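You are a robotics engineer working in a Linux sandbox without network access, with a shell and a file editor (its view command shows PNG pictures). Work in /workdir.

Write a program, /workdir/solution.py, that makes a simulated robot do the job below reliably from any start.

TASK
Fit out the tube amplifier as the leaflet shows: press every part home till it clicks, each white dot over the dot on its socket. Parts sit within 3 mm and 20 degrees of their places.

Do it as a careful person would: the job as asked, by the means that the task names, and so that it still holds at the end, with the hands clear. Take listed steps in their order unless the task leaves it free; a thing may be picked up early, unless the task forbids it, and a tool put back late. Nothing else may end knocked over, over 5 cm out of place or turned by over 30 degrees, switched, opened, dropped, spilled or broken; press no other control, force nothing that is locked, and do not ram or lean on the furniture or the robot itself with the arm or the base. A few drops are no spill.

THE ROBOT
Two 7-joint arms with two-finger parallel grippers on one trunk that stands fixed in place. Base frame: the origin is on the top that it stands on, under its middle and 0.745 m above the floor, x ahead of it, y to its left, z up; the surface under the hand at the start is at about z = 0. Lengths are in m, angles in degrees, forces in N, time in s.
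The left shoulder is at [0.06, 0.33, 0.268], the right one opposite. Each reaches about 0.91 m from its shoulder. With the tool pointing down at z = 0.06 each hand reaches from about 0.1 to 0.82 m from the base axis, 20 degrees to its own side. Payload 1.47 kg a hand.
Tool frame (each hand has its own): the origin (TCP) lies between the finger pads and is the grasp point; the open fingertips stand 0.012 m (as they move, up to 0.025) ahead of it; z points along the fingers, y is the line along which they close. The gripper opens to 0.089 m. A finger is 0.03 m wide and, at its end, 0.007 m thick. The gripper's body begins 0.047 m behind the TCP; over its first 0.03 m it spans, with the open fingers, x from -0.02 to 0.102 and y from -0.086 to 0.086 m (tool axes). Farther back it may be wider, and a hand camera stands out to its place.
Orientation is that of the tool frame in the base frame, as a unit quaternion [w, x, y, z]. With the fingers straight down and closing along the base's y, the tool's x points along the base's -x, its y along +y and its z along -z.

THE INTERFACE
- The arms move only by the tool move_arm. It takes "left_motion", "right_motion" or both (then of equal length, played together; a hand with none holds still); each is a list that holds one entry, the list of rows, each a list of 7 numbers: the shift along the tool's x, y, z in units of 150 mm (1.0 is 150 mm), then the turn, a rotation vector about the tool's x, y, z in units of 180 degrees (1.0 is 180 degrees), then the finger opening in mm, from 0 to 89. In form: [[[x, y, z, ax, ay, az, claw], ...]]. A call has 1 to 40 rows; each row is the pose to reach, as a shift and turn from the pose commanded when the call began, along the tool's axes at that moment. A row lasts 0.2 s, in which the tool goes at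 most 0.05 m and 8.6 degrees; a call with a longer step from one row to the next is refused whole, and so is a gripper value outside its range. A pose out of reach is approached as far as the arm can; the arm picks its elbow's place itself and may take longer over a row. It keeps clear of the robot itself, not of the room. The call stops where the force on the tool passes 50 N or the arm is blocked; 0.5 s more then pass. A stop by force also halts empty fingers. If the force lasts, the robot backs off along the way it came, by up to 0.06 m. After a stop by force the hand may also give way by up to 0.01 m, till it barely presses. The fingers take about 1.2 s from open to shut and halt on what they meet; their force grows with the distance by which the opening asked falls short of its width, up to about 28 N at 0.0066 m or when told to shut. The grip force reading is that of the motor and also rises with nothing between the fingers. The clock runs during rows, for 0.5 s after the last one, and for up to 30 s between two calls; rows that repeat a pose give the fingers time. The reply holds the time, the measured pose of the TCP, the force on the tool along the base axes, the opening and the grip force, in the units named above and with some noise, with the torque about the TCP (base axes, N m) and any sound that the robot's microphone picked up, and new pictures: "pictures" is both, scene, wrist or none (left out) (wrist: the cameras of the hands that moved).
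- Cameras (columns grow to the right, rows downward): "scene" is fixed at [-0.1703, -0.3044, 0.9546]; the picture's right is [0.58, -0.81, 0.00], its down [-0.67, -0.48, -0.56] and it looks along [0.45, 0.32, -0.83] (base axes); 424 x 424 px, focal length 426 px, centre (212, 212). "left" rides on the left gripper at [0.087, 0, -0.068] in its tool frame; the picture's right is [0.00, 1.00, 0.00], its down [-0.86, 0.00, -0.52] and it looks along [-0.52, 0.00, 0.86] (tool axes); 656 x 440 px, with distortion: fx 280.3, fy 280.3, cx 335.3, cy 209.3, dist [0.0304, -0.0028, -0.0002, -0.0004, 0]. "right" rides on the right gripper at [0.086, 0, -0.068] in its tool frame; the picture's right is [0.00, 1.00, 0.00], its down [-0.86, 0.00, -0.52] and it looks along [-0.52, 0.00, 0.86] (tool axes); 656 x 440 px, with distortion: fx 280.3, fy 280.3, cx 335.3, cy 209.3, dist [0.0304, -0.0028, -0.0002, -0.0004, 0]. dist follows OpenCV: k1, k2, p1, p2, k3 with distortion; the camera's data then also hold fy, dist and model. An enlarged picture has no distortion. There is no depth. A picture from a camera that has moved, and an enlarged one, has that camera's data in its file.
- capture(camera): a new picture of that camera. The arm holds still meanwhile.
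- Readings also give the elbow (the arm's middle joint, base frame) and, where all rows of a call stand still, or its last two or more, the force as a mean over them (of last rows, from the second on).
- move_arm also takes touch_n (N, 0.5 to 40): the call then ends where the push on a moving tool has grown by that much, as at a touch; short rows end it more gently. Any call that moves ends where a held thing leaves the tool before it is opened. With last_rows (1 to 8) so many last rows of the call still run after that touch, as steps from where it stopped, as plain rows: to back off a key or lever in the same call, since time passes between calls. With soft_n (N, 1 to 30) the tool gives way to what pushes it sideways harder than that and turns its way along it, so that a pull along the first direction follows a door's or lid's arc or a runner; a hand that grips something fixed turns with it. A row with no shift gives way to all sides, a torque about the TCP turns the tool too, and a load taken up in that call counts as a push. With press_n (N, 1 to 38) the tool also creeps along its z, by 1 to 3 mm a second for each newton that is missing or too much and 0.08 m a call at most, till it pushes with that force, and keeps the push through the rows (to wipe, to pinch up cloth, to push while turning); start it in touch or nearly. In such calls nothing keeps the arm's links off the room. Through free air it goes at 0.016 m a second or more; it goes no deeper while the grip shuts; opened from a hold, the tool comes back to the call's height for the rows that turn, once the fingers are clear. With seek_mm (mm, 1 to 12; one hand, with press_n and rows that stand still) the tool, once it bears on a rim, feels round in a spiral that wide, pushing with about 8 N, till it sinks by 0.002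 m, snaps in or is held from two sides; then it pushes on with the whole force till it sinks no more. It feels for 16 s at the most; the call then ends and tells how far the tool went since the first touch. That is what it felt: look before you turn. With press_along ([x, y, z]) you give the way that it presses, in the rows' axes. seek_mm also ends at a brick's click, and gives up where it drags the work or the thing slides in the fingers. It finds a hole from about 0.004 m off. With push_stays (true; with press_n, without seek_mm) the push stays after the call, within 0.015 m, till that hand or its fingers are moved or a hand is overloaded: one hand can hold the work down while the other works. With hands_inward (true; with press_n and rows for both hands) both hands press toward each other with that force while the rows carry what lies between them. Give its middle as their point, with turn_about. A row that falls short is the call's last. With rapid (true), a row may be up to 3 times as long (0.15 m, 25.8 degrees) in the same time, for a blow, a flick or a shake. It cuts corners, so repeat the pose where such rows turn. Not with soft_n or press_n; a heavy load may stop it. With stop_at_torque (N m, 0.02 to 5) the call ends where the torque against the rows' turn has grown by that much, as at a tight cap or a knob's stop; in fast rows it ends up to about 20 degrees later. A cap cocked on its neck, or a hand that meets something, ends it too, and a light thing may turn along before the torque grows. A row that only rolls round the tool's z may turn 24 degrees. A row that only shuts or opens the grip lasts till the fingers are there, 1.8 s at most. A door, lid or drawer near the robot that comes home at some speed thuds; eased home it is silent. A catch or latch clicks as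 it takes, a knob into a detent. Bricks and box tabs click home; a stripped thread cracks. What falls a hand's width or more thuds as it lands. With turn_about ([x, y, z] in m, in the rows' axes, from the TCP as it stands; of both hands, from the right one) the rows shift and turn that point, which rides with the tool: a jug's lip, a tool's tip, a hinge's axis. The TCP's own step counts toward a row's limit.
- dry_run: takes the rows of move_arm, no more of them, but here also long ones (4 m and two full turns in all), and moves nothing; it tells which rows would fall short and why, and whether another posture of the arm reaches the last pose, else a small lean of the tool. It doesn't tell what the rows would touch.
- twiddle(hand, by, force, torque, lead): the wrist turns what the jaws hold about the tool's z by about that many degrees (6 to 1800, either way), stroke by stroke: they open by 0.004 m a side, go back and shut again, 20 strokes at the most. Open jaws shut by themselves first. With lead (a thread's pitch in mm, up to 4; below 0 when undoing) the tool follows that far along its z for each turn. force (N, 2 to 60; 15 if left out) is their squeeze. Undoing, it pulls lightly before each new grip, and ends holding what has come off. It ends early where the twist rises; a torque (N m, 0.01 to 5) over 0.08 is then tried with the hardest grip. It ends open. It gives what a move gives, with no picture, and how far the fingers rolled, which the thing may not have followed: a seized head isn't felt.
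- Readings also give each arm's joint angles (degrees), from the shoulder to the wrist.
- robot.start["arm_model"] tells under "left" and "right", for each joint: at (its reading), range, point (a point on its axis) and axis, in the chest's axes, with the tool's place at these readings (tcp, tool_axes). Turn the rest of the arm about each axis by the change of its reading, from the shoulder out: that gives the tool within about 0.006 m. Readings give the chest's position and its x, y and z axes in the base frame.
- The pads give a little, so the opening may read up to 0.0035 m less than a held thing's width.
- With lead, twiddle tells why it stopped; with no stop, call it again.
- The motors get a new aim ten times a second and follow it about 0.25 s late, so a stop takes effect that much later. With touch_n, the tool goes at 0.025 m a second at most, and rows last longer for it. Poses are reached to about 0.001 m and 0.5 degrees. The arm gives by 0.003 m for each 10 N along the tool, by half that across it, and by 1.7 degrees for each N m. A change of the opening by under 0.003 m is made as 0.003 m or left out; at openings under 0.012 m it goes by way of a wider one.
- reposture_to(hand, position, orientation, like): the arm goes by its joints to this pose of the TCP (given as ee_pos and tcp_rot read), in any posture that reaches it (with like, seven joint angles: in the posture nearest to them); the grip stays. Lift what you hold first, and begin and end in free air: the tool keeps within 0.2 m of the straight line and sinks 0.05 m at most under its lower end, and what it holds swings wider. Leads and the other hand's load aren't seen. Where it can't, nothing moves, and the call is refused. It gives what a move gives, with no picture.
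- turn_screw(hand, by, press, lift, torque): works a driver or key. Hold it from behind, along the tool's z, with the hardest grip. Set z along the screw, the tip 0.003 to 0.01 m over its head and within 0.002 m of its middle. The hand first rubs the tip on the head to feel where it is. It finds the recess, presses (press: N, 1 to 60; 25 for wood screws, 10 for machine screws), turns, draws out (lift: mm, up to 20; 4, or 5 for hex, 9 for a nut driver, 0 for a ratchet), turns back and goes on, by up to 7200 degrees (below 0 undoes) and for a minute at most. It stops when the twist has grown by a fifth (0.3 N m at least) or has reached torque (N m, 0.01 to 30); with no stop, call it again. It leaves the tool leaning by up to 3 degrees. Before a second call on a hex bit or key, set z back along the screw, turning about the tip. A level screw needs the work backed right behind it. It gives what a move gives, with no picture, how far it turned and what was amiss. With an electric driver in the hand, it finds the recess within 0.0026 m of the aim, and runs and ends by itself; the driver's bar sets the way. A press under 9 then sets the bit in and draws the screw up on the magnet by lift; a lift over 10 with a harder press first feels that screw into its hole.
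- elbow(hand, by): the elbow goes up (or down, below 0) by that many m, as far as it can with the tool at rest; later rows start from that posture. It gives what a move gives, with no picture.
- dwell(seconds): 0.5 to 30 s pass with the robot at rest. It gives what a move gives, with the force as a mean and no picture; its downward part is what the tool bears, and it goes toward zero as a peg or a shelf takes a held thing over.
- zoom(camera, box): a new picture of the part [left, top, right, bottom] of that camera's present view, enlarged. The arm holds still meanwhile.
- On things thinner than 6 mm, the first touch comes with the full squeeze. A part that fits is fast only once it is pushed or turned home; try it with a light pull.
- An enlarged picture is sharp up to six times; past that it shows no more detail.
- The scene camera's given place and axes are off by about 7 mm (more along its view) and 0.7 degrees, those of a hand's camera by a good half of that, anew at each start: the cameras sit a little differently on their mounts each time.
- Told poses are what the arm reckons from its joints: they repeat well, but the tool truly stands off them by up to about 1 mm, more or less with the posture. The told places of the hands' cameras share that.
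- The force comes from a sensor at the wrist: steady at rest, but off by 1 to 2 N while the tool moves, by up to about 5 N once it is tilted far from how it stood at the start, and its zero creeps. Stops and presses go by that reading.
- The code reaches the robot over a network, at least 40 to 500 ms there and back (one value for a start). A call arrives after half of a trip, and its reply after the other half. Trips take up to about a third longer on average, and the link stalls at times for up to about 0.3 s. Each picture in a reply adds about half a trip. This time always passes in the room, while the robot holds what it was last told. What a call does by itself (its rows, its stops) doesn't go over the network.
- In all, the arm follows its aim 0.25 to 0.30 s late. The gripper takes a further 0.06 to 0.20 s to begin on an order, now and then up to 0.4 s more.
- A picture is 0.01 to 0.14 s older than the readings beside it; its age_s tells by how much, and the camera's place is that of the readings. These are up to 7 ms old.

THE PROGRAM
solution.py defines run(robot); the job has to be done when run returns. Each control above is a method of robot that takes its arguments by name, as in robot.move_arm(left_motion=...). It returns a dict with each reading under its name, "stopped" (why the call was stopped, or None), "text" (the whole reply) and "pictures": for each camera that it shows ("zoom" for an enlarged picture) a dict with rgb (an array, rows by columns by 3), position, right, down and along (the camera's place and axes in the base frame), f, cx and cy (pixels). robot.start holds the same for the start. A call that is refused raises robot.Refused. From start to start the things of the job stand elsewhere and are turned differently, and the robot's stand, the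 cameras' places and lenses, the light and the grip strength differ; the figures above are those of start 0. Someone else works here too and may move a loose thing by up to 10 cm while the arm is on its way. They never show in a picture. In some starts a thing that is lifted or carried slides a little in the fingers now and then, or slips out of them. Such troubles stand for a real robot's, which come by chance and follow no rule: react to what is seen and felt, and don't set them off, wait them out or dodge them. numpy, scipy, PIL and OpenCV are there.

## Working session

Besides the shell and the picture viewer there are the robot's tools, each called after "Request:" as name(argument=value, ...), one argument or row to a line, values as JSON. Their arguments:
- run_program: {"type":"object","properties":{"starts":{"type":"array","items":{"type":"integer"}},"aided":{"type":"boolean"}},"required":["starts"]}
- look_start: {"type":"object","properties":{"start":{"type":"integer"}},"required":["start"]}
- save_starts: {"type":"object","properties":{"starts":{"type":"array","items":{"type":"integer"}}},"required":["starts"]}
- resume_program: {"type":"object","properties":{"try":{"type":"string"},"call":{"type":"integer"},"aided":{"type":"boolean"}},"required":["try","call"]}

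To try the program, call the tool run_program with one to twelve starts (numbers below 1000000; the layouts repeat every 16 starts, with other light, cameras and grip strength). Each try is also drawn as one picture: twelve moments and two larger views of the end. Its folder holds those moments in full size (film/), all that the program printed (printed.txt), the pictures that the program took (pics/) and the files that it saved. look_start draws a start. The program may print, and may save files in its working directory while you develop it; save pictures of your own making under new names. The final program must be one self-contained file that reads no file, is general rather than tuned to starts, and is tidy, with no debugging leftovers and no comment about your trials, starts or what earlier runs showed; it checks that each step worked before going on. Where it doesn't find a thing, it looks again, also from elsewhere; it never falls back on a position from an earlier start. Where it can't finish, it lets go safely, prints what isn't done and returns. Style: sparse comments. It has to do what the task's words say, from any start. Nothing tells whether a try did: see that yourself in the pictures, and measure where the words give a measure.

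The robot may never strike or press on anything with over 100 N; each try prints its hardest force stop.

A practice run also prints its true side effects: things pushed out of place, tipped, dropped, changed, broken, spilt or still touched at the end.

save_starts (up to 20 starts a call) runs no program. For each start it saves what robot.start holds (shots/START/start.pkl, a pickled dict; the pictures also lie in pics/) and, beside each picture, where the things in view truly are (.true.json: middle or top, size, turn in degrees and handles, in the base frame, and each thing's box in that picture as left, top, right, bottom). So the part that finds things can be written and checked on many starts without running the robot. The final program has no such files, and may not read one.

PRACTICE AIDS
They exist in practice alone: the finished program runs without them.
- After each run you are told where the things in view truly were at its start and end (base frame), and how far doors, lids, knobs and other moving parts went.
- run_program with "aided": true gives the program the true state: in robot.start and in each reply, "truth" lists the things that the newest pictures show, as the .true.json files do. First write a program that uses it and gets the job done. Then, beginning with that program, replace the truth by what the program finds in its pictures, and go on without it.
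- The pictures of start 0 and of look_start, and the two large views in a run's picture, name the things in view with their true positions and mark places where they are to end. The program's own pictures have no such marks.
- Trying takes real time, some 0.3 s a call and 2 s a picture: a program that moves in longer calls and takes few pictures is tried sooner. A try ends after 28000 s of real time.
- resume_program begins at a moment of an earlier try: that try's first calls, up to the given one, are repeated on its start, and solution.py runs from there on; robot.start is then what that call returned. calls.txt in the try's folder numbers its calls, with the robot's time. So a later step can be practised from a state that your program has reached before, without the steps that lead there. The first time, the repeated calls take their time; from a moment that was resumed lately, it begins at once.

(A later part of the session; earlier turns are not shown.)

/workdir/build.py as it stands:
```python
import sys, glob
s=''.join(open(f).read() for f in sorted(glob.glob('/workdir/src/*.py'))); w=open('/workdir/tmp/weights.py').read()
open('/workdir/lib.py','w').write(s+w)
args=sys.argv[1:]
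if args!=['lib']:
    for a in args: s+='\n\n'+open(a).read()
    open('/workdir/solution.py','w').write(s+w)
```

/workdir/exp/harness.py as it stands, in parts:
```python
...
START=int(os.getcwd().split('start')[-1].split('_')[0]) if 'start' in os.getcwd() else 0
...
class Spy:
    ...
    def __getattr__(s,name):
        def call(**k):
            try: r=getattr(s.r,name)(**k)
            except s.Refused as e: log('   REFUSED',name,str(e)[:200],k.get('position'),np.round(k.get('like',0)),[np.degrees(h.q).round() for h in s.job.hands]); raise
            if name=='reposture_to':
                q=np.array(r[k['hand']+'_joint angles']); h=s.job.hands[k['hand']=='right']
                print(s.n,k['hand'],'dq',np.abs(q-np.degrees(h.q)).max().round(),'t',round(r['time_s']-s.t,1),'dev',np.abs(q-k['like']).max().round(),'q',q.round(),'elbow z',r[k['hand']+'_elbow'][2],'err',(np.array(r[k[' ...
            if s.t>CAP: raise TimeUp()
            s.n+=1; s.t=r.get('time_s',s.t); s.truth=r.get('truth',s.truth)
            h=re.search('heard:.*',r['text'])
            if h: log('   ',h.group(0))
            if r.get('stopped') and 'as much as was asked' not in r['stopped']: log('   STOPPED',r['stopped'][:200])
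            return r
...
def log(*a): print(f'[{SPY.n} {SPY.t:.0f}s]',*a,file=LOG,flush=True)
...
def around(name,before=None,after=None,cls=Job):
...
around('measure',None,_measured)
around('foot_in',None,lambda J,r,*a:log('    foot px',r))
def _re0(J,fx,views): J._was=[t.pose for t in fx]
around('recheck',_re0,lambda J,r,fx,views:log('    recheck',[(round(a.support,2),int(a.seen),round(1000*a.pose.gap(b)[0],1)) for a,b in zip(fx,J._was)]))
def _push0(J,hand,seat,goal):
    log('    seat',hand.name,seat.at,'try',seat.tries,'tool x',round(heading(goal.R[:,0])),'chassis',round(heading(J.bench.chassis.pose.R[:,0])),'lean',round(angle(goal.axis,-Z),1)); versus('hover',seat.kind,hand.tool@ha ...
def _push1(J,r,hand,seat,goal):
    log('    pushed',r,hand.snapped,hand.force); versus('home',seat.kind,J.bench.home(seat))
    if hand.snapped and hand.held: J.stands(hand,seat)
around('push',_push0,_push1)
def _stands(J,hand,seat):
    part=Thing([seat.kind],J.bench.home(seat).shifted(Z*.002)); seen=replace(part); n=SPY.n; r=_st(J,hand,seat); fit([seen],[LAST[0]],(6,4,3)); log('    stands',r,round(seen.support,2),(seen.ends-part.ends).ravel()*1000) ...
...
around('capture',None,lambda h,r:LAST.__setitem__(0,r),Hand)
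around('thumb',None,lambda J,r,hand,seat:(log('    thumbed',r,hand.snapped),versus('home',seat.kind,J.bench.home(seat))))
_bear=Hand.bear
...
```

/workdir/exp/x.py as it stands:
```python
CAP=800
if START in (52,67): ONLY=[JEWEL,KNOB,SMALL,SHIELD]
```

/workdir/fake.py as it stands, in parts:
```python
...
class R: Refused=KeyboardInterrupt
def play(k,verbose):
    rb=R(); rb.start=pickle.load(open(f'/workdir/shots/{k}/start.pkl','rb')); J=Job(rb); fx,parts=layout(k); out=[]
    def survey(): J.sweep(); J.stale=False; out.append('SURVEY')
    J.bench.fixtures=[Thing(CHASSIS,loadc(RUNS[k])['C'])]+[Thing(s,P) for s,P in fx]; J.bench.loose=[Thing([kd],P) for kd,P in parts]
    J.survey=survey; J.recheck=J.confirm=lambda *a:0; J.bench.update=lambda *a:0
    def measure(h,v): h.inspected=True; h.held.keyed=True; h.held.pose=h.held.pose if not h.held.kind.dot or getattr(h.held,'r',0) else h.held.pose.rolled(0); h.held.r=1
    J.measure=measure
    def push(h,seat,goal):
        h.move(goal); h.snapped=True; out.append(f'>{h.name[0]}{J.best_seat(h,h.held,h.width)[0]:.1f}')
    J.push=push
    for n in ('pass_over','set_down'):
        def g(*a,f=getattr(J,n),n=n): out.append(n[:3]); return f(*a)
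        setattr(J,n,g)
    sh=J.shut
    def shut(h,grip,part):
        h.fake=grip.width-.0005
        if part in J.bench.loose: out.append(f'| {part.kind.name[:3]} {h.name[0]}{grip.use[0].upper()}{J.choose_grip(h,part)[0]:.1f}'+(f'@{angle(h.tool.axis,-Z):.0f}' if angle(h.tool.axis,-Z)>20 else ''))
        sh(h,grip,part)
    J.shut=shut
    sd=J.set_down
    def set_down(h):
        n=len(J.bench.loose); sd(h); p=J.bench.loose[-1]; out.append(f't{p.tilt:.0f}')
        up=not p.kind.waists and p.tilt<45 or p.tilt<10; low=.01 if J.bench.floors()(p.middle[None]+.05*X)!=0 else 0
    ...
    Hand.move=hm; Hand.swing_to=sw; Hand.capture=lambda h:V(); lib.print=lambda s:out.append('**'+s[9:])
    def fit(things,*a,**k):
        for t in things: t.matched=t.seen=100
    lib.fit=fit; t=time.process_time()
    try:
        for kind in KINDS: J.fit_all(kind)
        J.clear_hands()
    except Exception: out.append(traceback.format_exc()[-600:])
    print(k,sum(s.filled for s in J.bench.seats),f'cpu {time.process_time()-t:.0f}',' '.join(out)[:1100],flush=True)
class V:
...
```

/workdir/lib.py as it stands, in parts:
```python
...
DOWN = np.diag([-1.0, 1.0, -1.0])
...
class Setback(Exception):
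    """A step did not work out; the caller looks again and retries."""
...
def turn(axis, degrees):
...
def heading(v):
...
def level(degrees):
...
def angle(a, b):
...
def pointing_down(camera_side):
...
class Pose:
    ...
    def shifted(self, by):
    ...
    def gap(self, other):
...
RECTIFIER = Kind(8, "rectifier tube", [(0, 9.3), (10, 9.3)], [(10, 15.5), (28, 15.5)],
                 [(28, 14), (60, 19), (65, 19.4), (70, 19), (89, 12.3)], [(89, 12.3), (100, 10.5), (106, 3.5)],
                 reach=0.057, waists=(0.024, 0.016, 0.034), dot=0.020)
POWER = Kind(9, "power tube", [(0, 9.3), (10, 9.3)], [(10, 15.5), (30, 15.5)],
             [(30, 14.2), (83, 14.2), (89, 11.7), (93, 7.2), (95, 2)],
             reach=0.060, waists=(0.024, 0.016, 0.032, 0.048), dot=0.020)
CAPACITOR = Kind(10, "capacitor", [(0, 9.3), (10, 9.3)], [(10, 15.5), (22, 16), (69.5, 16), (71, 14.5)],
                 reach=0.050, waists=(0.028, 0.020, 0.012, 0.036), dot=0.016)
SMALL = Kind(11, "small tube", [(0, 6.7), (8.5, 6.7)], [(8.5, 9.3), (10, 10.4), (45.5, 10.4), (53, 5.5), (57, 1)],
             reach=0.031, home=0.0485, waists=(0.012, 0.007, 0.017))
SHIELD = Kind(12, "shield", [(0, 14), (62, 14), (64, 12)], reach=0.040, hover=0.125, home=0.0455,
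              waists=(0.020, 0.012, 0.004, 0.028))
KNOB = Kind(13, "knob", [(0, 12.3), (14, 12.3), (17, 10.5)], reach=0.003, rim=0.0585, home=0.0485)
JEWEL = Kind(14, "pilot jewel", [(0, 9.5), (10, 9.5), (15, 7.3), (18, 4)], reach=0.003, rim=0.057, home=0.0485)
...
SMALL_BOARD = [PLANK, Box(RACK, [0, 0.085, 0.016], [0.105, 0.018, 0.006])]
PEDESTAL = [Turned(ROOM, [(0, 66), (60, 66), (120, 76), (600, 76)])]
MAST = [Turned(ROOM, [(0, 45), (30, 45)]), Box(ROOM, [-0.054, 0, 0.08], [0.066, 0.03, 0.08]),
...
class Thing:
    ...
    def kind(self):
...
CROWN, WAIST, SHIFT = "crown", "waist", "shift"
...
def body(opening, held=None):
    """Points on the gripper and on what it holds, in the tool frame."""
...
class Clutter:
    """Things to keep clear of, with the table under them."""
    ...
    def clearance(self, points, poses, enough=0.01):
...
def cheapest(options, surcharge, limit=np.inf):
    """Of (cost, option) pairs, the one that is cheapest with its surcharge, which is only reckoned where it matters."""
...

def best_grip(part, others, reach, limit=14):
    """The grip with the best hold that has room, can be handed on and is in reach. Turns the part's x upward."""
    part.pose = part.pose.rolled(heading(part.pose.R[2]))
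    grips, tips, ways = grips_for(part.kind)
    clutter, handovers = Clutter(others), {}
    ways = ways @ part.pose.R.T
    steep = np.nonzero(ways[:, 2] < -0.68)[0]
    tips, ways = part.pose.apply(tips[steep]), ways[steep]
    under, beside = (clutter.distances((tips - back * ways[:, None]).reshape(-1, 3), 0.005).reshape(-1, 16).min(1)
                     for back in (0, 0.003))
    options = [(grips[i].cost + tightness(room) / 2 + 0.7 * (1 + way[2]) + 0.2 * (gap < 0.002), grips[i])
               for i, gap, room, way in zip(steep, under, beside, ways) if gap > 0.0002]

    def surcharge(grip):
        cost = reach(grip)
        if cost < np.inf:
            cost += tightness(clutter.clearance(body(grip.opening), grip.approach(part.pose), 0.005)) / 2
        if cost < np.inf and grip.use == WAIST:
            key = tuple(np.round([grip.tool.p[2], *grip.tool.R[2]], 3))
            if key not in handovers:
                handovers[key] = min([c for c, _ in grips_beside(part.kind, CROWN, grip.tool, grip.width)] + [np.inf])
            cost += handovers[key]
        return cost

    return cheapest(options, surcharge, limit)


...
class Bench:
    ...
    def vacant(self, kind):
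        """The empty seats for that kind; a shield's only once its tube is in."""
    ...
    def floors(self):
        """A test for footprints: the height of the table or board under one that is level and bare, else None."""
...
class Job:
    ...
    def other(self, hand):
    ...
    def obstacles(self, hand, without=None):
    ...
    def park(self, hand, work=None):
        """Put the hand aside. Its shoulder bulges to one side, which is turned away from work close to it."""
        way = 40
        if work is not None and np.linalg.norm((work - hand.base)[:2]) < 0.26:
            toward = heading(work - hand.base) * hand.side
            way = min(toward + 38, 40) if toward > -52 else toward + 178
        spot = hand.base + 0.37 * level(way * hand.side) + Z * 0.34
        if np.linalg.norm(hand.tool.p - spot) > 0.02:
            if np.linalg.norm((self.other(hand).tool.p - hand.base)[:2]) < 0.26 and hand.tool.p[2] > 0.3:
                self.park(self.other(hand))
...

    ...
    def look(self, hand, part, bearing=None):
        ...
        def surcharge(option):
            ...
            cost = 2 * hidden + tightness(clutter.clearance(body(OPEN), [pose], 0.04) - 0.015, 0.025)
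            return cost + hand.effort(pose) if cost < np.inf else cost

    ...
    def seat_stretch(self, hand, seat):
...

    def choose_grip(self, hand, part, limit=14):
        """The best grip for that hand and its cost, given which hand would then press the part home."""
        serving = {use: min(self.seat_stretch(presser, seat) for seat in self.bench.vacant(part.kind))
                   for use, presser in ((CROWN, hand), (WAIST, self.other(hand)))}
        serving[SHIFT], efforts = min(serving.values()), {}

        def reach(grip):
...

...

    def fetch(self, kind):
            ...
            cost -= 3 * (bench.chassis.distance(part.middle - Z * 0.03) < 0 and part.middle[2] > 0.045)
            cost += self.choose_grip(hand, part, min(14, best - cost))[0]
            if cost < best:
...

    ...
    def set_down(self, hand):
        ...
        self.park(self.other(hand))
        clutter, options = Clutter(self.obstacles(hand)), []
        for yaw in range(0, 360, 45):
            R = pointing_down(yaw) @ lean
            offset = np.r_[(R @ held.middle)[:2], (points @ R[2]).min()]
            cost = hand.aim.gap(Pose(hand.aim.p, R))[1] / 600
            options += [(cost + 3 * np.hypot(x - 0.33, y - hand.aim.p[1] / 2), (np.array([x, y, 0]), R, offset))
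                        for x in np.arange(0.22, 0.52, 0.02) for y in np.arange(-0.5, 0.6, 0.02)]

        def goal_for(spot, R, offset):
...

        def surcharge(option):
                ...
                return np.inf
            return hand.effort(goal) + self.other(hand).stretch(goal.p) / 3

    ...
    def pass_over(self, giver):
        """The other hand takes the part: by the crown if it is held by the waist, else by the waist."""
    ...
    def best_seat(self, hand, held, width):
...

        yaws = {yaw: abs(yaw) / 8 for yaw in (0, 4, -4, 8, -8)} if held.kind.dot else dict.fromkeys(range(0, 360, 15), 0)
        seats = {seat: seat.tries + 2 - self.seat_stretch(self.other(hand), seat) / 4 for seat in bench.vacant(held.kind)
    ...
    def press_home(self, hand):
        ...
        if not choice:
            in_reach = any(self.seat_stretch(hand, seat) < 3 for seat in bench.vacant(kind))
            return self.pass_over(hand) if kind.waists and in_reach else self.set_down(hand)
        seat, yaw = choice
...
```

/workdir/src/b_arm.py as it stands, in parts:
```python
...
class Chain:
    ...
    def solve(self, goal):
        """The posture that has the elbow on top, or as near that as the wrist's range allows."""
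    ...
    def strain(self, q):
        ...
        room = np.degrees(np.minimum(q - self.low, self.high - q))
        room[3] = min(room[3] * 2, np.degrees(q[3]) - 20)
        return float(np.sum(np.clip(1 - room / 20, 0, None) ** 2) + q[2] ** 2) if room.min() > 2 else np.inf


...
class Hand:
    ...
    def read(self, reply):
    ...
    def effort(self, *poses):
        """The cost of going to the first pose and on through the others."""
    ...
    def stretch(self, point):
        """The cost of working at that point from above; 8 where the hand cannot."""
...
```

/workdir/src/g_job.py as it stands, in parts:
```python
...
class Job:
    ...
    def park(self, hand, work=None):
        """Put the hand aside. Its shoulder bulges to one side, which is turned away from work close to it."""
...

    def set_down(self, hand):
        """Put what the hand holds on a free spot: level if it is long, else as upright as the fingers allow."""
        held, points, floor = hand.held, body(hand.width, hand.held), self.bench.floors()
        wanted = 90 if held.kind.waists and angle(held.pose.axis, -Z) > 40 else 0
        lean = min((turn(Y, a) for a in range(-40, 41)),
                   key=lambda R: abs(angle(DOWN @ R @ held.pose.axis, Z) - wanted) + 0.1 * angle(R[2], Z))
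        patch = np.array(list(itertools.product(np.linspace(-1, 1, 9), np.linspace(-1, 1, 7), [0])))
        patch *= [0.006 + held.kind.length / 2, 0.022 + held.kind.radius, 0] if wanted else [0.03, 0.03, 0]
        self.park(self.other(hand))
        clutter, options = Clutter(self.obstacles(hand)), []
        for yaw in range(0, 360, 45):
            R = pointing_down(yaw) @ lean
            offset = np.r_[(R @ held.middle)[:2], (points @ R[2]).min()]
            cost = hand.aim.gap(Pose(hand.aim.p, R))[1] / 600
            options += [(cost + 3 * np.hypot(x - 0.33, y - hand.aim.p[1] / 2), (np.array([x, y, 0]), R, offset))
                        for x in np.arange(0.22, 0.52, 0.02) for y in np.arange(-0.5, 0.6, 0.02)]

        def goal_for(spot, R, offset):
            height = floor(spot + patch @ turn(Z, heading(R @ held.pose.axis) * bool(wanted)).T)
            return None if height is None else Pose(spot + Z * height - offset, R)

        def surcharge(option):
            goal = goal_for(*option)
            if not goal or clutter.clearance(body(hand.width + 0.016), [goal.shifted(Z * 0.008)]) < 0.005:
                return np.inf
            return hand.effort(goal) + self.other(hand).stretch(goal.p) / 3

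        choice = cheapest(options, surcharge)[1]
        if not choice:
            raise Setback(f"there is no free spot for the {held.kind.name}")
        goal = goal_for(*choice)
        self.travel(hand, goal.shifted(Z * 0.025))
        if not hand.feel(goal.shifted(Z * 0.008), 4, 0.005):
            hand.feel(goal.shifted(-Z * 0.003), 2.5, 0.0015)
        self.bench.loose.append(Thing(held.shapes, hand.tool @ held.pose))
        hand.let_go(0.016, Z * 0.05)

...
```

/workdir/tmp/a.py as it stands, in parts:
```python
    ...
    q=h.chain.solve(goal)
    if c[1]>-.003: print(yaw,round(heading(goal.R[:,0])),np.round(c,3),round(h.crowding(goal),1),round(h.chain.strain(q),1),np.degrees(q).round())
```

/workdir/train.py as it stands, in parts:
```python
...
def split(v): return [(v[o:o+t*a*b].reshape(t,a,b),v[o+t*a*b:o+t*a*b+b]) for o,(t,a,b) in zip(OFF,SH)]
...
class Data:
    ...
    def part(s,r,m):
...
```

```bash
cd /workdir && export OMP_NUM_THREADS=1; cat > ed.py <<'E'
F={k[0].upper():f'/workdir/src/{k}.py' for k in('a_base','b_arm','c_shapes','d_sight','e_grips','f_bench','g_job')}
def sub(f,a,b):
    f=F.get(f,f); s=open(f).read(); assert s.count(a)==1,(f,a,s.count(a)); open(f,'w').write(s.replace(a,b))
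def cut(f,a,b,new):
    f=F.get(f,f); s=open(f).read(); i=s.index(a); j=s.index(b,i); open(f,'w').write(s[:i]+new+s[j:])
E
python3 - <<'E'
from ed import *
sub('C',"[(0, 66), (60, 66), (120, 76), (600, 76)]","[(0, 64), (60, 62), (200, 62), (215, 74), (600, 74)]")
sub('G',"dict.fromkeys(range(0, 360, 15), 0)","dict.fromkeys(range(0, 360, 10), 0)")
sub('G',"""        way = 40
        if work is not None and np.linalg.norm((work - hand.base)[:2]) < 0.26:
            toward = heading(work - hand.base) * hand.side
            way = min(toward + 38, 40) if toward > -52 else toward + 178
        spot = hand.base + 0.37 * level(way * hand.side) + Z * 0.34
""","""        way, out = 40, 0.37
        if work is not None and np.linalg.norm((work - hand.base)[:2]) < 0.24:
            toward = heading(work - hand.base) * hand.side
            way, out = min(toward + 38, 40) if toward > -50 else toward + 182, 0.43
        spot = hand.base + out * level(way * hand.side) + Z * 0.34
""")
sub('G',"""            options += [(cost + 3 * np.hypot(x - 0.33, y - hand.aim.p[1] / 2), (np.array([x, y, 0]), R, offset))
                        for x in np.arange(0.22, 0.52, 0.02) for y in np.arange(-0.5, 0.6, 0.02)]
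""","""            options += [(cost + more, (spot, R, offset)) for more, spot in spots]
""")
sub('G',"""        clutter, options = Clutter(self.obstacles(hand)), []
        for yaw in range(0, 360, 45):
""","""        clutter, options = Clutter(self.obstacles(hand)), []
        ahead = {taker: self.serving(self.other(taker) if wanted else taker, held.kind) for taker in self.hands}
        spots = [np.array([x, y, 0]) for x in np.arange(0.22, 0.52, 0.02) for y in np.arange(-0.5, 0.6, 0.02)]
        spots = [(np.linalg.norm(spot - hand.aim.p) + 2 * abs(spot[0] - 0.33)
                  + min(ahead[taker] + 12 * max(0, abs(np.linalg.norm(spot - taker.base) - 0.38) - 0.13) for taker in ahead),
                  spot) for spot in spots]
        for yaw in range(0, 360, 45):
""")
sub('G',"return hand.effort(goal) + self.other(hand).stretch(goal.p) / 3","return hand.effort(goal)")
sub('G',"""        serving = {use: min(self.seat_stretch(presser, seat) for seat in self.bench.vacant(part.kind))
                   for use, presser in ((CROWN, hand), (WAIST, self.other(hand)))}
""","""        serving = {CROWN: self.serving(hand, part.kind), WAIST: self.serving(self.other(hand), part.kind)}
""")
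sub('G',"""    def choose_grip(""","""    def serving(self, hand, kind):
        return min([self.seat_stretch(hand, seat) for seat in self.bench.vacant(kind)], default=0)

    def choose_grip(""")
sub('G',"""            in_reach = any(self.seat_stretch(hand, seat) < 3 for seat in bench.vacant(kind))
            return self.pass_over(hand) if kind.waists and in_reach else self.set_down(hand)""","""            return self.pass_over(hand) if kind.waists and self.serving(hand, kind) < 6 else self.set_down(hand)""")
sub('G',"best - cost))[0]","best - cost))[0]")
sub('G',"def choose_grip(self, hand, part, limit=14):","def choose_grip(self, hand, part, limit=20):")
sub('G',"min(14, best - cost)","best - cost")
sub('E',"reach, limit=14):","reach, limit):")
E
python3 build.py lib; timeout 570 python3 fake.py 0 4 1 2 3 5 6 7
```

```text
0 17 cpu 47 SURVEY | rec lW1.4 pas >r3.1 | pow lC0.1 >l2.7 | pow lC0.1 >l2.0 | pow lW0.9 pas >r2.0 | pow rW1.2 pas >l3.0 | cap lW1.2 pas >r1.9 | cap lW3.0 pas >r3.0 | sma rW1.3 pas >l2.0 | sma rW1.4 pas >l2.2 | sma rW2.9 pas >l3.1 | shi rW0.8 pas >l2.0 | shi rW1.2 pas >l2.1 | shi rW1.6 pas >l3.1 | kno lC0.1 >l1.9 | kno lC0.1 >l2.9 | kno rS4.5 set t0 | kno rC0.4 >r1.1 | pil lS7.3 set t0 | pil rC2.8 >r3.4
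4 16 cpu 190 SURVEY | rec lW3.5@22 pas >r3.0 | pow lC0.1 >l2.0 | pow lC0.1 >l2.4 | pow lW1.3 pas >r2.0 | pow lW0.9 pas >r3.0 | cap lW1.0 pas >r1.9 | cap lW4.1@26 pas >r3.0 | sma rW1.1 pas >l2.3 | sma lW1.5 pas >r1.2 | sma lS5.5 set t90 | sma lW1.0 pas >r3.0 | shi rW0.8 pas >l2.2 | shi rW1.3 pas >l3.2 | shi lW1.7 pas >r1.2 | kno lC1.7 >l3.2 | kno lS5.0@27 set t20 | kno rC0.7 >r2.8 | kno rS7.3@30 set t0 | kno rC2.6 >r6.4 | pil lS9.2 set t0 | pil rC4.6 set t0 | pil rC4.5 set t0 | pil rC4.5 set t0 | pil rC4.5 set t0 | pil rC4.5 set t0 | pil rC4.5 set t0 | pil rC4.5 set t0 | pil rC4.5 set t0 | pil rC4.5 set t0 | pil rC4.5 set t0 | pil rC4.5 set t0 | pil rC4.5 set t0 | pil rC4.5 set t0 | pil rC4.5 set t0 | pil rC4.5 set t0
1 17 cpu 32 SURVEY | rec lW1.9 pas >r3.0 | pow lC0.1 >l2.0 | pow lW0.7 pas >r2.0 | pow lW1.1 pas >r2.1 | pow lW1.1 pas >r3.0 | cap lC0.1 >l3.0 | cap lW1.7 pas >r3.1 | sma rW1.3 pas >l2.0 | sma rW3.5 pas >l2.1 | sma rS5.1 set t90 | sma rW1.5 pas >l3.1 | shi rW0.8 pas >l2.0 | shi rW1.0 pas >l2.1 | shi rW0.9 pas >l3.0 | kno lC0.1 >l2.2 | kno rC0.1 >r2.0 | kno rS5.3@23 set t10 | kno rC0.1 >r3.0 | pil lS4.9 set t0 | pil lC0.1 >l3.0
2 17 cpu 44 SURVEY | rec lW1.0 pas >r3.0 | pow lC0.1 >l2.0 | pow lW0.9 pas >r2.0 | pow rW1.0 pas >l2.0 | pow lW1.8 pas >r3.0 | cap lW0.8 pas >r2.1 | cap lS4.3 set !short **the left hand stopped short set t90 | cap rW1.0 pas >l3.0 | sma rW2.1 pas >l2.0 | sma rW2.0 pas >l2.0 | sma rW1.9 pas >l3.0 | shi rW0.9 pas >l2.0 | shi rW1.6 pas >l2.0 | shi rW1.6 pas >l3.0 | kno lC1.3 >l2.0 | kno lC1.8 >l2.0 | kno rS5.4@23 set t10 | kno rC0.1 >r3.0 | pil rC1.3 >r3.1
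3 17 cpu 35 SURVEY | rec lW1.9 pas >r3.0 | pow lC0.1 >l2.0 | pow lW1.2 pas >r2.0 | pow rW1.3 pas >l2.0 | pow lW1.4 pas >r3.0 | cap lW1.4 pas >r2.1 | cap lW1.4 pas >r3.0 | sma lW1.3 pas >r2.0 | sma rS3.7 set t90 | sma rW1.4 pas >l2.0 | sma rS3.7 set t90 | sma rW1.5 pas >l3.0 | shi lW0.8 pas >r2.0 | shi rW0.8 pas >l2.0 | shi rW0.8 pas >l3.0 | kno lC3.3 >l2.0 | kno rS4.6@23 set t10 | kno rC0.1 >r2.0 | kno lS6.4 set t28 | kno lC0.1 >l3.0 | pil lS6.6@30 set t20 | pil lC0.2 >l3.0
5 17 cpu 53 SURVEY | rec lW1.2 pas >r3.1 | pow lW0.8 pas >r2.0 | pow lW1.0 pas >r2.1 | pow rW2.1 pas >l2.0 | pow lW2.4 pas >r3.0 | cap lW0.7 pas >r2.2 | cap lW1.8 pas >r3.0 | sma rW1.3 pas >l2.0 | sma lW1.4 pas >r2.1 | sma lW4.4 pas >r3.0 | shi rW0.6 pas >l2.0 | shi lW1.8 pas >r2.1 | shi rW1.5 pas >l3.0 | kno lC0.1 >l2.2 | kno lC0.3 >l3.1 | kno rC1.0 >r2.6 | pil lS5.1 set t0 | pil lC0.1 >l3.0
6 17 cpu 40 SURVEY | rec lW0.8 pas >r3.0 | pow lC0.1 >l2.0 | pow lC0.1 >l2.0 | pow lW0.9 pas >r2.0 | pow rW1.2 pas >l3.0 | cap lC0.1 >l2.1 | cap lW0.8 pas >r3.0 | sma rW1.0 pas >l2.0 | sma lW3.2 pas >r2.0 | sma lS4.7 set t90 | sma lW1.5 pas >r3.0 | shi rW0.8 pas >l2.0 | shi rW1.4 pas >l2.0 | shi rW1.4 pas >l3.0 | kno lC0.1 >l2.0 **the left hand has no clear way to its goal | kno rS4.8@30 set t0 | kno rC0.1 >r2.0 **the left hand has no clear way to its goal | kno rS4.8 set t0 | kno rC0.1 >r3.0 | pil rC5.1 >r3.0
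7 17 cpu 52 SURVEY | rec lW0.8 pas >r3.0 | pow lW1.3@26 pas >r2.0 | pow lW1.7 pas >r2.0 | pow lW2.1 pas >r2.0 | pow lW3.8@25 pas >r3.0 | cap lW1.1 pas >r2.2 | cap rW2.8 pas >l3.0 | sma lW1.5 pas >r2.0 | sma lW3.1 pas >r2.0 | sma rS4.3 set t90 | sma rW1.5 pas >l3.0 | shi rW0.9 pas >l2.0 | shi rW1.2 pas >l2.0 | shi rW0.9 pas >l3.0 | kno lC0.4 >l2.0 | kno lC2.9 >l2.0 | kno rS4.5 set t0 | kno rC0.1 >r3.0 | pil rC3.1 >r3.1
```

```bash
cd /workdir && export OMP_NUM_THREADS=1; sed -i 's/if c\[1\]>-.003: print/if 120<yaw<170: print/' tmp/a.py; python3 tmp/a.py; python3 - <<'E'
from ed import *
sub('/workdir/fake.py',"    sh=J.shut\n","""    tv=J.travel
    def travel(h,goal,*a):
        try: tv(h,goal,*a)
        except Setback: out.append(f'[{sys._getframe(1).f_code.co_name} {h.aim.p} q{np.degrees(h.q).round()} -> {goal.p} {np.degrees(h.chain.solve(goal)).round()}]'); raise
    J.travel=travel; sh=J.shut
""")
sub('/workdir/fake.py',"' '.join(out)[:1100]","' '.join(out)[:1300] if verbose else ' '.join(o for o in (' '.join(out)).split('|') if '*' in o or '!' in o or 'set' in o or re.search(r'[a-zA-Z][4-9]\\.|[a-zA-Z]1\\d\\.',o))[:900]")
E
timeout 550 python3 fake.py 6 8 9 10 11 12 13 14 15
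```

```text
[0.092 0.198 0.049]
130 -134 [-0.003 -0.004 -0.001] 4.3 0.0 [  87.   23.    0.  114.    0.   43. -140.]
140 -124 [-0.006  0.001  0.   ] 4.3 0.0 [  87.   23.    0.  114.    0.   43. -150.]
150 -114 [-0.005  0.005  0.004] 4.3 0.1 [  87.   23.    0.  114.    0.   43. -160.]
160 -104 [ 0.    -0.001  0.007] 4.3 0.4 [  83.   23.    4.  114.   -2.   43. -168.]
6 17 cpu 43  sma lS4.7 set t90   kno lC0.1 >l2.0 [look [0.2  0.06 0.12] q[  63.  -21.    0.  158.   -0.   43. -114.] -> [ 0.25 -0.33  0.18] [ 69.  60.   0.  33.  14.  91. -32.]] **the left hand has no clear way to its goal   kno rS4.8@30 set t0   kno rC0.1 >r2.0 [look [0.34 0.57 0.34] q[-40. -21.   0. 120.  -0.  82. 135.] -> [ 0.25 -0.33  0.18] [ 69.  60.   0.  33.  14.  91. -32.]] **the left hand has no clear way to its goal   kno rS4.8 set t0   pil rC5.1 >r3.0
8 17 cpu 55  pow rS14.1@22 set t90   sma rS4.9 set t90   shi rW5.0 pas >l3.0   kno rS4.3 set t0   kno rS4.8@30 set t0   kno rS4.8@30 set t0 
```

```bash
cd /workdir && export OMP_NUM_THREADS=1; python3 - <<'E'
from ed import *
sub('C',"[(0, 64), (60, 62), (200, 62), (215, 74), (600, 74)]","[(0, 63), (600, 63)]")
sub('B',"""        room[3] = min(room[3] * 2, np.degrees(q[3]) - 20)
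        return float(np.sum(np.clip(1 - room / 20, 0, None) ** 2) + q[2] ** 2) if room.min() > 2 else np.inf""","""        room[3] = min(room[3] * 2, np.degrees(q[3]) - 20)
        cost = np.sum(np.clip(1 - room / 20, 0, None) ** 2) + q[2] ** 2 + (max(0, 70 - np.degrees(q[3])) / 25) ** 2
        return float(cost) if room.min() > 2 else np.inf""")
sub('G',"return cost + hand.effort(pose) if cost < np.inf else cost","return cost + hand.effort(pose, pose.shifted(Z * 0.04)) if cost < np.inf else cost")
sub('/workdir/fake.py',"J.bench.fixtures=[","import signal; signal.signal(signal.SIGALRM,lambda *a:1/0); signal.alarm(150)\n    J.bench.fixtures=[")
E
python3 build.py lib; timeout 570 python3 fake.py 9 4 10 11 12 13 14 15; tail -1 tmp/net6.log
```

```text
9 4 cpu 148  pow lS4.3 set **there is no free spot for the power tube set **there is no free spot for the power tube set **there is no free spot for the power tube set **there is no free spot for the power tube set **there is no free spot for the power tube set **there is no free spot for the power tube set **there is no free spot for the power tube set **there is no free spot for the power tube set **there is no free spot for the power tube set **there is no free spot for the power tube set **there is no free spot for the power tube set **there is no free spot for the power tube set **there is no free spot for the power tube set **there is no free spot for the power tube set **there is no free spot for the power tube set **there is no free spot for the power tube set **there is no free spot for the power tube set **there is no free spot for the power tube set **there is no free spot for the power t
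4 17 cpu 61  cap lW4.1@26 pas >r3.0   sma lS5.5 set t90   kno lS5.0@27 set t20   kno rS7.3@30 set t0   kno rC2.6 >r6.4   pil lS9.2 set t0   pil rC4.6 >r5.6
10 17 cpu 47  sma rS3.9 set t90   sma rS5.0 set t90   kno rS4.0 set t0   kno lC4.7 >l3.0   pil lS8.5@30 set t0 
11 17 cpu 36  pow lW4.8@27 pas >r3.0   sma rS4.5 set t90   kno lC4.2 >l3.0 
12 17 cpu 67  cap lW2.8 pas >r4.1   sma lS4.4 set t90   pil lS7.6@30 set t0 
13 17 cpu 37  sma rS4.9 set t90   pil lS4.9 set t0 
14 17 cpu 33  cap lS5.8 set t90   sma lS5.1 set t90 
15 17 cpu 41  shi rS3.7 set t90   kno rS4.7 set t0   kno rS6.9@23 set t10 
12000 [0.6436 0.1281 0.1267 0.0794] 2434
```

```bash
cd /workdir && export OMP_NUM_THREADS=1; grep -n "def set_down" -A42 src/g_job.py | head -5; python3 - <<'E'
from ed import *
cut('G',"    def set_down(","        goal = goal_for(*choice)",'''    def set_down(self, hand):
        """Put what the hand holds on a free spot: level if it is long, else as upright as the fingers allow."""
        held, points, floor = hand.held, body(hand.width, hand.held), self.bench.floors()
        wanted = 90 if held.kind.waists and angle(held.pose.axis, -Z) > 40 else 0
        lean = min((turn(Y, a) for a in range(-40, 41)),
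                   key=lambda R: abs(angle(DOWN @ R @ held.pose.axis, Z) - wanted) + 0.1 * angle(R[2], Z))
        square = np.array(list(itertools.product(np.linspace(-1, 1, 9), np.linspace(-1, 1, 7), [0])))
        self.park(self.other(hand))
        clutter, options = Clutter(self.obstacles(hand)), []
        ahead = {taker: self.serving(self.other(taker) if wanted else taker, held.kind) for taker in self.hands}
        spots = [np.array([x, y, 0]) for x in np.arange(0.2, 0.54, 0.02) for y in np.arange(-0.56, 0.62, 0.02)]
        spots = [(np.linalg.norm(spot - hand.aim.p) + 2 * abs(spot[0] - 0.33)
                  + min(ahead[taker] + 12 * max(0, abs(np.linalg.norm(spot - taker.base) - 0.38) - 0.13) for taker in ahead),
                  spot) for spot in spots if floor(spot[None]) is not None]
        for yaw, margin in itertools.product(range(0, 360, 30), (0.02, 0.006)):
            R = pointing_down(yaw) @ lean
            offset = np.r_[(R @ held.middle)[:2], (points @ R[2]).min()]
            half = [held.kind.length / 2 if wanted else held.kind.radius + margin, held.kind.radius + margin, 0]
            patch = (square * half) @ turn(Z, heading(R @ held.pose.axis)).T
            cost = hand.aim.gap(Pose(hand.aim.p, R))[1] / 600 + 0.012 / margin
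            options += [(cost + more, (spot, R, offset, patch)) for more, spot in spots]

        def goal_for(spot, R, offset, patch):
            height = floor(spot + patch)
            return None if height is None else Pose(spot + Z * height - offset, R)

        def surcharge(option):
            goal = goal_for(*option)
            if not goal or clutter.clearance(body(hand.width + 0.016), [goal.shifted(Z * 0.008)]) < 0.005:
                return np.inf
            return hand.effort(goal, goal.shifted(Z * 0.2))

        choice = cheapest(options, surcharge)[1]
        if not choice:
            raise Setback(f"there is no free spot for the {held.kind.name}")
''')
E
python3 build.py lib; timeout 570 python3 fake.py 9 8 2; tail -1 tmp/net6.log
```

```text
228:    def set_down(self, hand):
229-        """Put what the hand holds on a free spot: level if it is long, else as upright as the fingers allow."""
230-        held, points, floor = hand.held, body(hand.width, hand.held), self.bench.floors()
231-        wanted = 90 if held.kind.waists and angle(held.pose.axis, -Z) > 40 else 0
232-        lean = min((turn(Y, a) for a in range(-40, 41)),
9 17 cpu 38  pow lS4.3 set t90   kno lS5.7 set t28   pil lC4.3 >l3.1
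8 17 cpu 58  pow rS14.1@22 set t90   sma rS4.9 set t90   shi rW5.0 pas >l3.0   kno rS4.3 set t0   kno rS4.8@30 set t0   kno rS4.8@30 set t0 
2 17 cpu 45  cap lS4.3 set t90   kno rS5.4@23 set t10 
12500 [0.6412 0.1226 0.1226 0.0763] 2535
```

```bash
cd /workdir && export OMP_NUM_THREADS=1; python3 - <<'E'
from ed import *
H='/workdir/exp/harness.py'
sub(H,"around('foot_in',None,lambda J,r,*a:log('    foot px',r))\n","")
cut(H,"def _re0(","def _push0","""def _re0(J,fx,views):
    out=[]
    for t in fx: s=replace(t); fit([s],views,(9,5,3,3)); out.append((round(s.support,2),int(s.seen),round(1000*s.pose.gap(t.pose)[0],1)))
    if any(a<.6 and b>50 or c>1.5 for a,b,c in out): log('    recheck',out)
around('recheck',_re0)
""")
cut(H,"    if hand.snapped and hand.held: J.stands","around('push'","")
cut(H,"def _stands(","around('thumb'","""_caught=Job.caught
def caught(hand): r=_caught(hand); log('    caught',r); return r
Job.caught=staticmethod(caught)
def _go(h,r,goal,*a):
    if r=='FAIL': log('    short',h.name,(h.tool.p*1000).round(),'goal',(goal.p*1000).round(),'turn',round(h.tool.gap(goal)[1]),'q',[np.degrees(k.q).round() for k in SPY.job.hands],'F',h.force)
around('go',None,_go,Hand)
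def _tr(J,r,h,goal,*a):
    if r=='FAIL': log('    travel',h.name,(h.tool.p*1000).round(),'goal',(goal.p*1000).round(),goal.axis,'q',np.degrees(h.q).round())
around('travel',None,_tr)
""")
sub(H,"s.n+=1; s.t=","s.n+=1; s.last=r['text']; s.t=")
open('exp/x.py','w').write("""CAP=650
ONLY={71:[JEWEL,KNOB],69:[SMALL,SHIELD],70:[CAPACITOR,RECTIFIER,POWER],64:[JEWEL,KNOB]}.get(START)
""")
E
python3 build.py exp/harness.py exp/x.py
```

```text
(no output)
```

Request:
run_program(
  starts=[71,69,70,64],
  aided=true,
)

```text
start 71: the program ran to its end; ended at 653 s after 379 calls; force stops 0; side effects: none; picture: runs/029_start71/film.png
truly, at the start (base frame, m): tube amplifier chassis middle [0.238, 0.006, 0.059], turned -89.0 degrees; black power tube middle [0.528, 0.298, 0.016], turned -1.0 degrees; black power tube middle [0.245, 0.348, 0.026], turned -5.0 degrees; black power tube middle [0.33, 0.238, 0.026], turned -6.0 degrees; black power tube middle [0.222, 0.42, 0.026], turned 111.0 degrees; brown rectifier tube middle [0.362, 0.519, 0.019], turned -124.0 degrees; blue capacitor middle [0.439, 0.393, 0.024], turned 1.0 degrees; blue capacitor middle [0.269, 0.178, 0.027], turned 92.0 degrees; small radio tube middle [0.294, -0.162, 0.017], turned 122.0 degrees; tube shield middle [0.474, -0.306, 0.014], turned -11.0 degrees; small radio tube middle [0.349, -0.158, 0.016], turned 49.0 degrees; tube shield middle [0.439, -0.414, 0.021], turned -1.0 degrees; small radio tube middle [0.251, -0.282, 0.02], turned -169.0 degrees; tube shield middle [0.281, -0.341, 0.024], turned -177.0 degrees; amplifier knob middle [0.22, -0.226, 0.019], turned 139.0 degrees; amplifier knob middle [0.174, -0.233, 0.019], turned -72.0 degrees
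truly, at the end (base frame, m): tube amplifier chassis middle [0.238, 0.005, 0.059], turned -90.0 degrees; black power tube middle [0.528, 0.298, 0.016], turned -1.0 degrees; black power tube middle [0.245, 0.348, 0.026], turned -5.0 degrees; black power tube middle [0.33, 0.238, 0.026], turned -6.0 degrees; black power tube middle [0.222, 0.42, 0.026], turned 111.0 degrees; brown rectifier tube middle [0.362, 0.519, 0.019], turned -124.0 degrees; blue capacitor middle [0.439, 0.393, 0.024], turned 3.0 degrees; blue capacitor middle [0.269, 0.178, 0.027], turned 92.0 degrees; small radio tube middle [0.294, -0.162, 0.017], turned 123.0 degrees; tube shield middle [0.474, -0.306, 0.014], turned -11.0 degrees; small radio tube middle [0.349, -0.158, 0.016], turned 49.0 degrees; tube shield middle [0.439, -0.418, 0.021], turned -49.0 degrees; small radio tube middle [0.251, -0.282, 0.02], turned -169.0 degrees; tube shield middle [0.284, -0.341, 0.024], turned -177.0 degrees; amplifier knob middle [0.22, -0.226, 0.019], turned 139.0 degrees; amplifier knob middle [0.174, -0.233, 0.019], turned -72.0 degrees
cpu 32 t 651 MB 187 clicked .................

start 69: the program ran to its end; ended at 653 s after 441 calls; force stops 0; side effects: ta shield3 is still touched; picture: runs/029_start69/film.png
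truly, at the start (base frame, m): tube amplifier chassis middle [0.295, 0.149, 0.059], turned -92.0 degrees; black power tube middle [0.505, 0.511, 0.017], turned -99.0 degrees; black power tube middle [0.572, 0.417, 0.016], turned -10.0 degrees; black power tube middle [0.31, 0.326, 0.026], turned 86.0 degrees; black power tube middle [0.33, 0.453, 0.036], turned 83.0 degrees; brown rectifier tube middle [0.254, 0.401, 0.029], turned 167.0 degrees; blue capacitor middle [0.239, 0.554, 0.027], turned 173.0 degrees; blue capacitor middle [0.462, 0.247, 0.016], turned 114.0 degrees; small radio tube middle [0.54, -0.162, 0.011], turned -172.0 degrees; tube shield middle [0.358, -0.034, 0.024], turned 61.0 degrees; small radio tube middle [0.292, -0.131, 0.021], turned 122.0 degrees; tube shield middle [0.477, -0.112, 0.023], turned 69.0 degrees; small radio tube middle [0.456, -0.063, 0.02], turned -8.0 degrees; tube shield middle [0.377, -0.109, 0.024], turned 14.0 degrees; amplifier knob middle [0.248, -0.03, 0.019], turned -109.0 degrees; amplifier knob middle [0.152, -0.081, 0.009], turned 97.0 degrees
truly, at the end (base frame, m): tube amplifier chassis middle [0.295, 0.149, 0.059], turned -92.0 degrees; black power tube middle [0.505, 0.511, 0.017], turned -99.0 degrees; black power tube middle [0.572, 0.417, 0.016], turned -10.0 degrees; black power tube middle [0.31, 0.326, 0.026], turned 86.0 degrees; black power tube middle [0.33, 0.453, 0.036], turned 83.0 degrees; brown rectifier tube middle [0.254, 0.401, 0.029], turned 167.0 degrees; blue capacitor middle [0.462, 0.247, 0.016], turned 114.0 degrees; tube shield middle [0.256, 0.205, 0.078], turned -95.0 degrees; small radio tube middle [0.253, 0.095, 0.077], turned -63.0 degrees; tube shield middle [0.255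, 0.15, 0.078], turned 43.0 degrees; small radio tube middle [0.255, 0.15, 0.077], turned -127.0 degrees; tube shield middle [0.253, 0.095, 0.155], turned 65.0 degrees; amplifier knob middle [0.248, -0.03, 0.019], turned -109.0 degrees; amplifier knob middle [0.152, -0.081, 0.009], turned 97.0 degrees; amplifier knob middle [0.231, -0.191, 0.019], turned 76.0 degrees; second tube amplifier parts board middle [0.334, -0.151, 0.011], turned -88.0 degrees
cpu 37 t 651 MB 205 clicked .......xxxx.x....

start 70: the program ran to its end; ended at 617 s after 431 calls; force stops 0; side effects: none; picture: runs/029_start70/film.png
truly, at the start (base frame, m): tube amplifier chassis middle [0.283, 0.053, 0.059], turned -92.0 degrees; black power tube middle [0.367, 0.46, 0.06], turned -85.0 degrees; black power tube middle [0.556, 0.287, 0.016], turned -15.0 degrees; black power tube middle [0.318, 0.294, 0.058], turned -47.0 degrees; black power tube middle [0.459, 0.17, 0.016], turned -88.0 degrees; brown rectifier tube middle [0.493, 0.427, 0.019], turned 155.0 degrees; blue capacitor middle [0.281, 0.445, 0.048], turned -71.0 degrees; blue capacitor middle [0.509, 0.316, 0.016], turned -42.0 degrees; small radio tube middle [0.36, -0.112, 0.017], turned 54.0 degrees; tube shield middle [0.46, -0.222, 0.024], turned -5.0 degrees; small radio tube middle [0.49, -0.31, 0.015], turned -45.0 degrees; tube shield middle [0.378, -0.278, 0.024], turned 12.0 degrees; small radio tube middle [0.469, -0.154, 0.02], turned 80.0 degrees; tube shield middle [0.31, -0.31, 0.024], turned -4.0 degrees; amplifier knob middle [0.237, -0.141, 0.019], turned 31.0 degrees; amplifier knob middle [0.162, -0.256, 0.009], turned -44.0 degrees
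truly, at the end (base frame, m): tube amplifier chassis middle [0.283, 0.053, 0.059], turned -92.0 degrees; black power tube middle [0.294, 0.161, 0.094], turned -88.0 degrees; black power tube middle [0.292, 0.109, 0.094], turned -89.0 degrees; black power tube middle [0.288, -0.055, 0.094], turned -92.0 degrees; black power tube middle [0.289, -0.003, 0.094], turned -92.0 degrees; brown rectifier tube middle [0.291, 0.053, 0.099], turned -88.0 degrees; blue capacitor middle [0.241, 0.165, 0.082], turned -91.0 degrees; blue capacitor middle [0.236, -0.055, 0.082], turned -90.0 degrees; small radio tube middle [0.36, -0.112, 0.017], turned 54.0 degrees; tube shield middle [0.46, -0.222, 0.024], turned -5.0 degrees; small radio tube middle [0.49, -0.31, 0.015], turned -46.0 degrees; tube shield middle [0.378, -0.278, 0.024], turned 12.0 degrees; small radio tube middle [0.469, -0.154, 0.02], turned 80.0 degrees; tube shield middle [0.31, -0.31, 0.024], turned -4.0 degrees; amplifier knob middle [0.237, -0.141, 0.019], turned 31.0 degrees; amplifier knob middle [0.162, -0.256, 0.009], turned -44.0 degrees
cpu 29 t 617 MB 208 clicked xxxxxxx..........

start 64: the program ran to its end; ended at 652 s after 419 calls; force stops 0; side effects: ta knob1 is still touched; picture: runs/029_start64/film.png
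truly, at the start (base frame, m): tube amplifier chassis middle [0.297, 0.159, 0.059], turned 177.0 degrees; black power tube middle [0.42, 0.554, 0.06], turned -82.0 degrees; black power tube middle [0.37, 0.578, 0.024], turned 15.0 degrees; black power tube middle [0.42, 0.422, 0.06], turned -60.0 degrees; black power tube middle [0.263, 0.341, 0.026], turned -132.0 degrees; brown rectifier tube middle [0.266, 0.47, 0.029], turned 137.0 degrees; blue capacitor middle [0.276, 0.557, 0.026], turned 54.0 degrees; blue capacitor middle [0.36, 0.291, 0.016], turned -73.0 degrees; small radio tube middle [0.347, -0.285, 0.02], turned -171.0 degrees; tube shield middle [0.331, -0.05, 0.024], turned -7.0 degrees; small radio tube middle [0.367, -0.119, 0.021], turned 121.0 degrees; tube shield middle [0.464, -0.132, 0.024], turned 8.0 degrees; small radio tube middle [0.285, -0.13, 0.021], turned 150.0 degrees; tube shield middle [0.572, -0.269, 0.014], turned 2.0 degrees; amplifier knob middle [0.22, -0.156, 0.019], turned -129.0 degrees; amplifier knob middle [0.271, -0.028, 0.019], turned -24.0 degrees
truly, at the end (base frame, m): tube amplifier chassis middle [0.297, 0.159, 0.059], turned 177.0 degrees; black power tube middle [0.42, 0.554, 0.06], turned -82.0 degrees; black power tube middle [0.42, 0.422, 0.06], turned -60.0 degrees; black power tube middle [0.263, 0.341, 0.026], turned -132.0 degrees; brown rectifier tube middle [0.266, 0.47, 0.029], turned 137.0 degrees; blue capacitor middle [0.276, 0.557, 0.026], turned 54.0 degrees; blue capacitor middle [0.36, 0.291, 0.016], turned -73.0 degrees; small radio tube middle [0.347, -0.285, 0.02], turned -168.0 degrees; tube shield middle [0.331, -0.05, 0.024], turned -7.0 degrees; small radio tube middle [0.367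, -0.119, 0.021], turned 121.0 degrees; tube shield middle [0.464, -0.132, 0.024], turned 8.0 degrees; small radio tube middle [0.285, -0.13, 0.021], turned 150.0 degrees; amplifier knob middle [0.321, -0.057, 0.238], turned -64.0 degrees; amplifier knob middle [0.244, -0.079, 0.019], turned -157.0 degrees; amplifier knob middle [0.151, -0.185, 0.009], turned 121.0 degrees; pilot lamp jewel middle [0.192, 0.251, 0.057], turned 45.0 degrees
cpu 33 t 650 MB 203 clicked ................x
```

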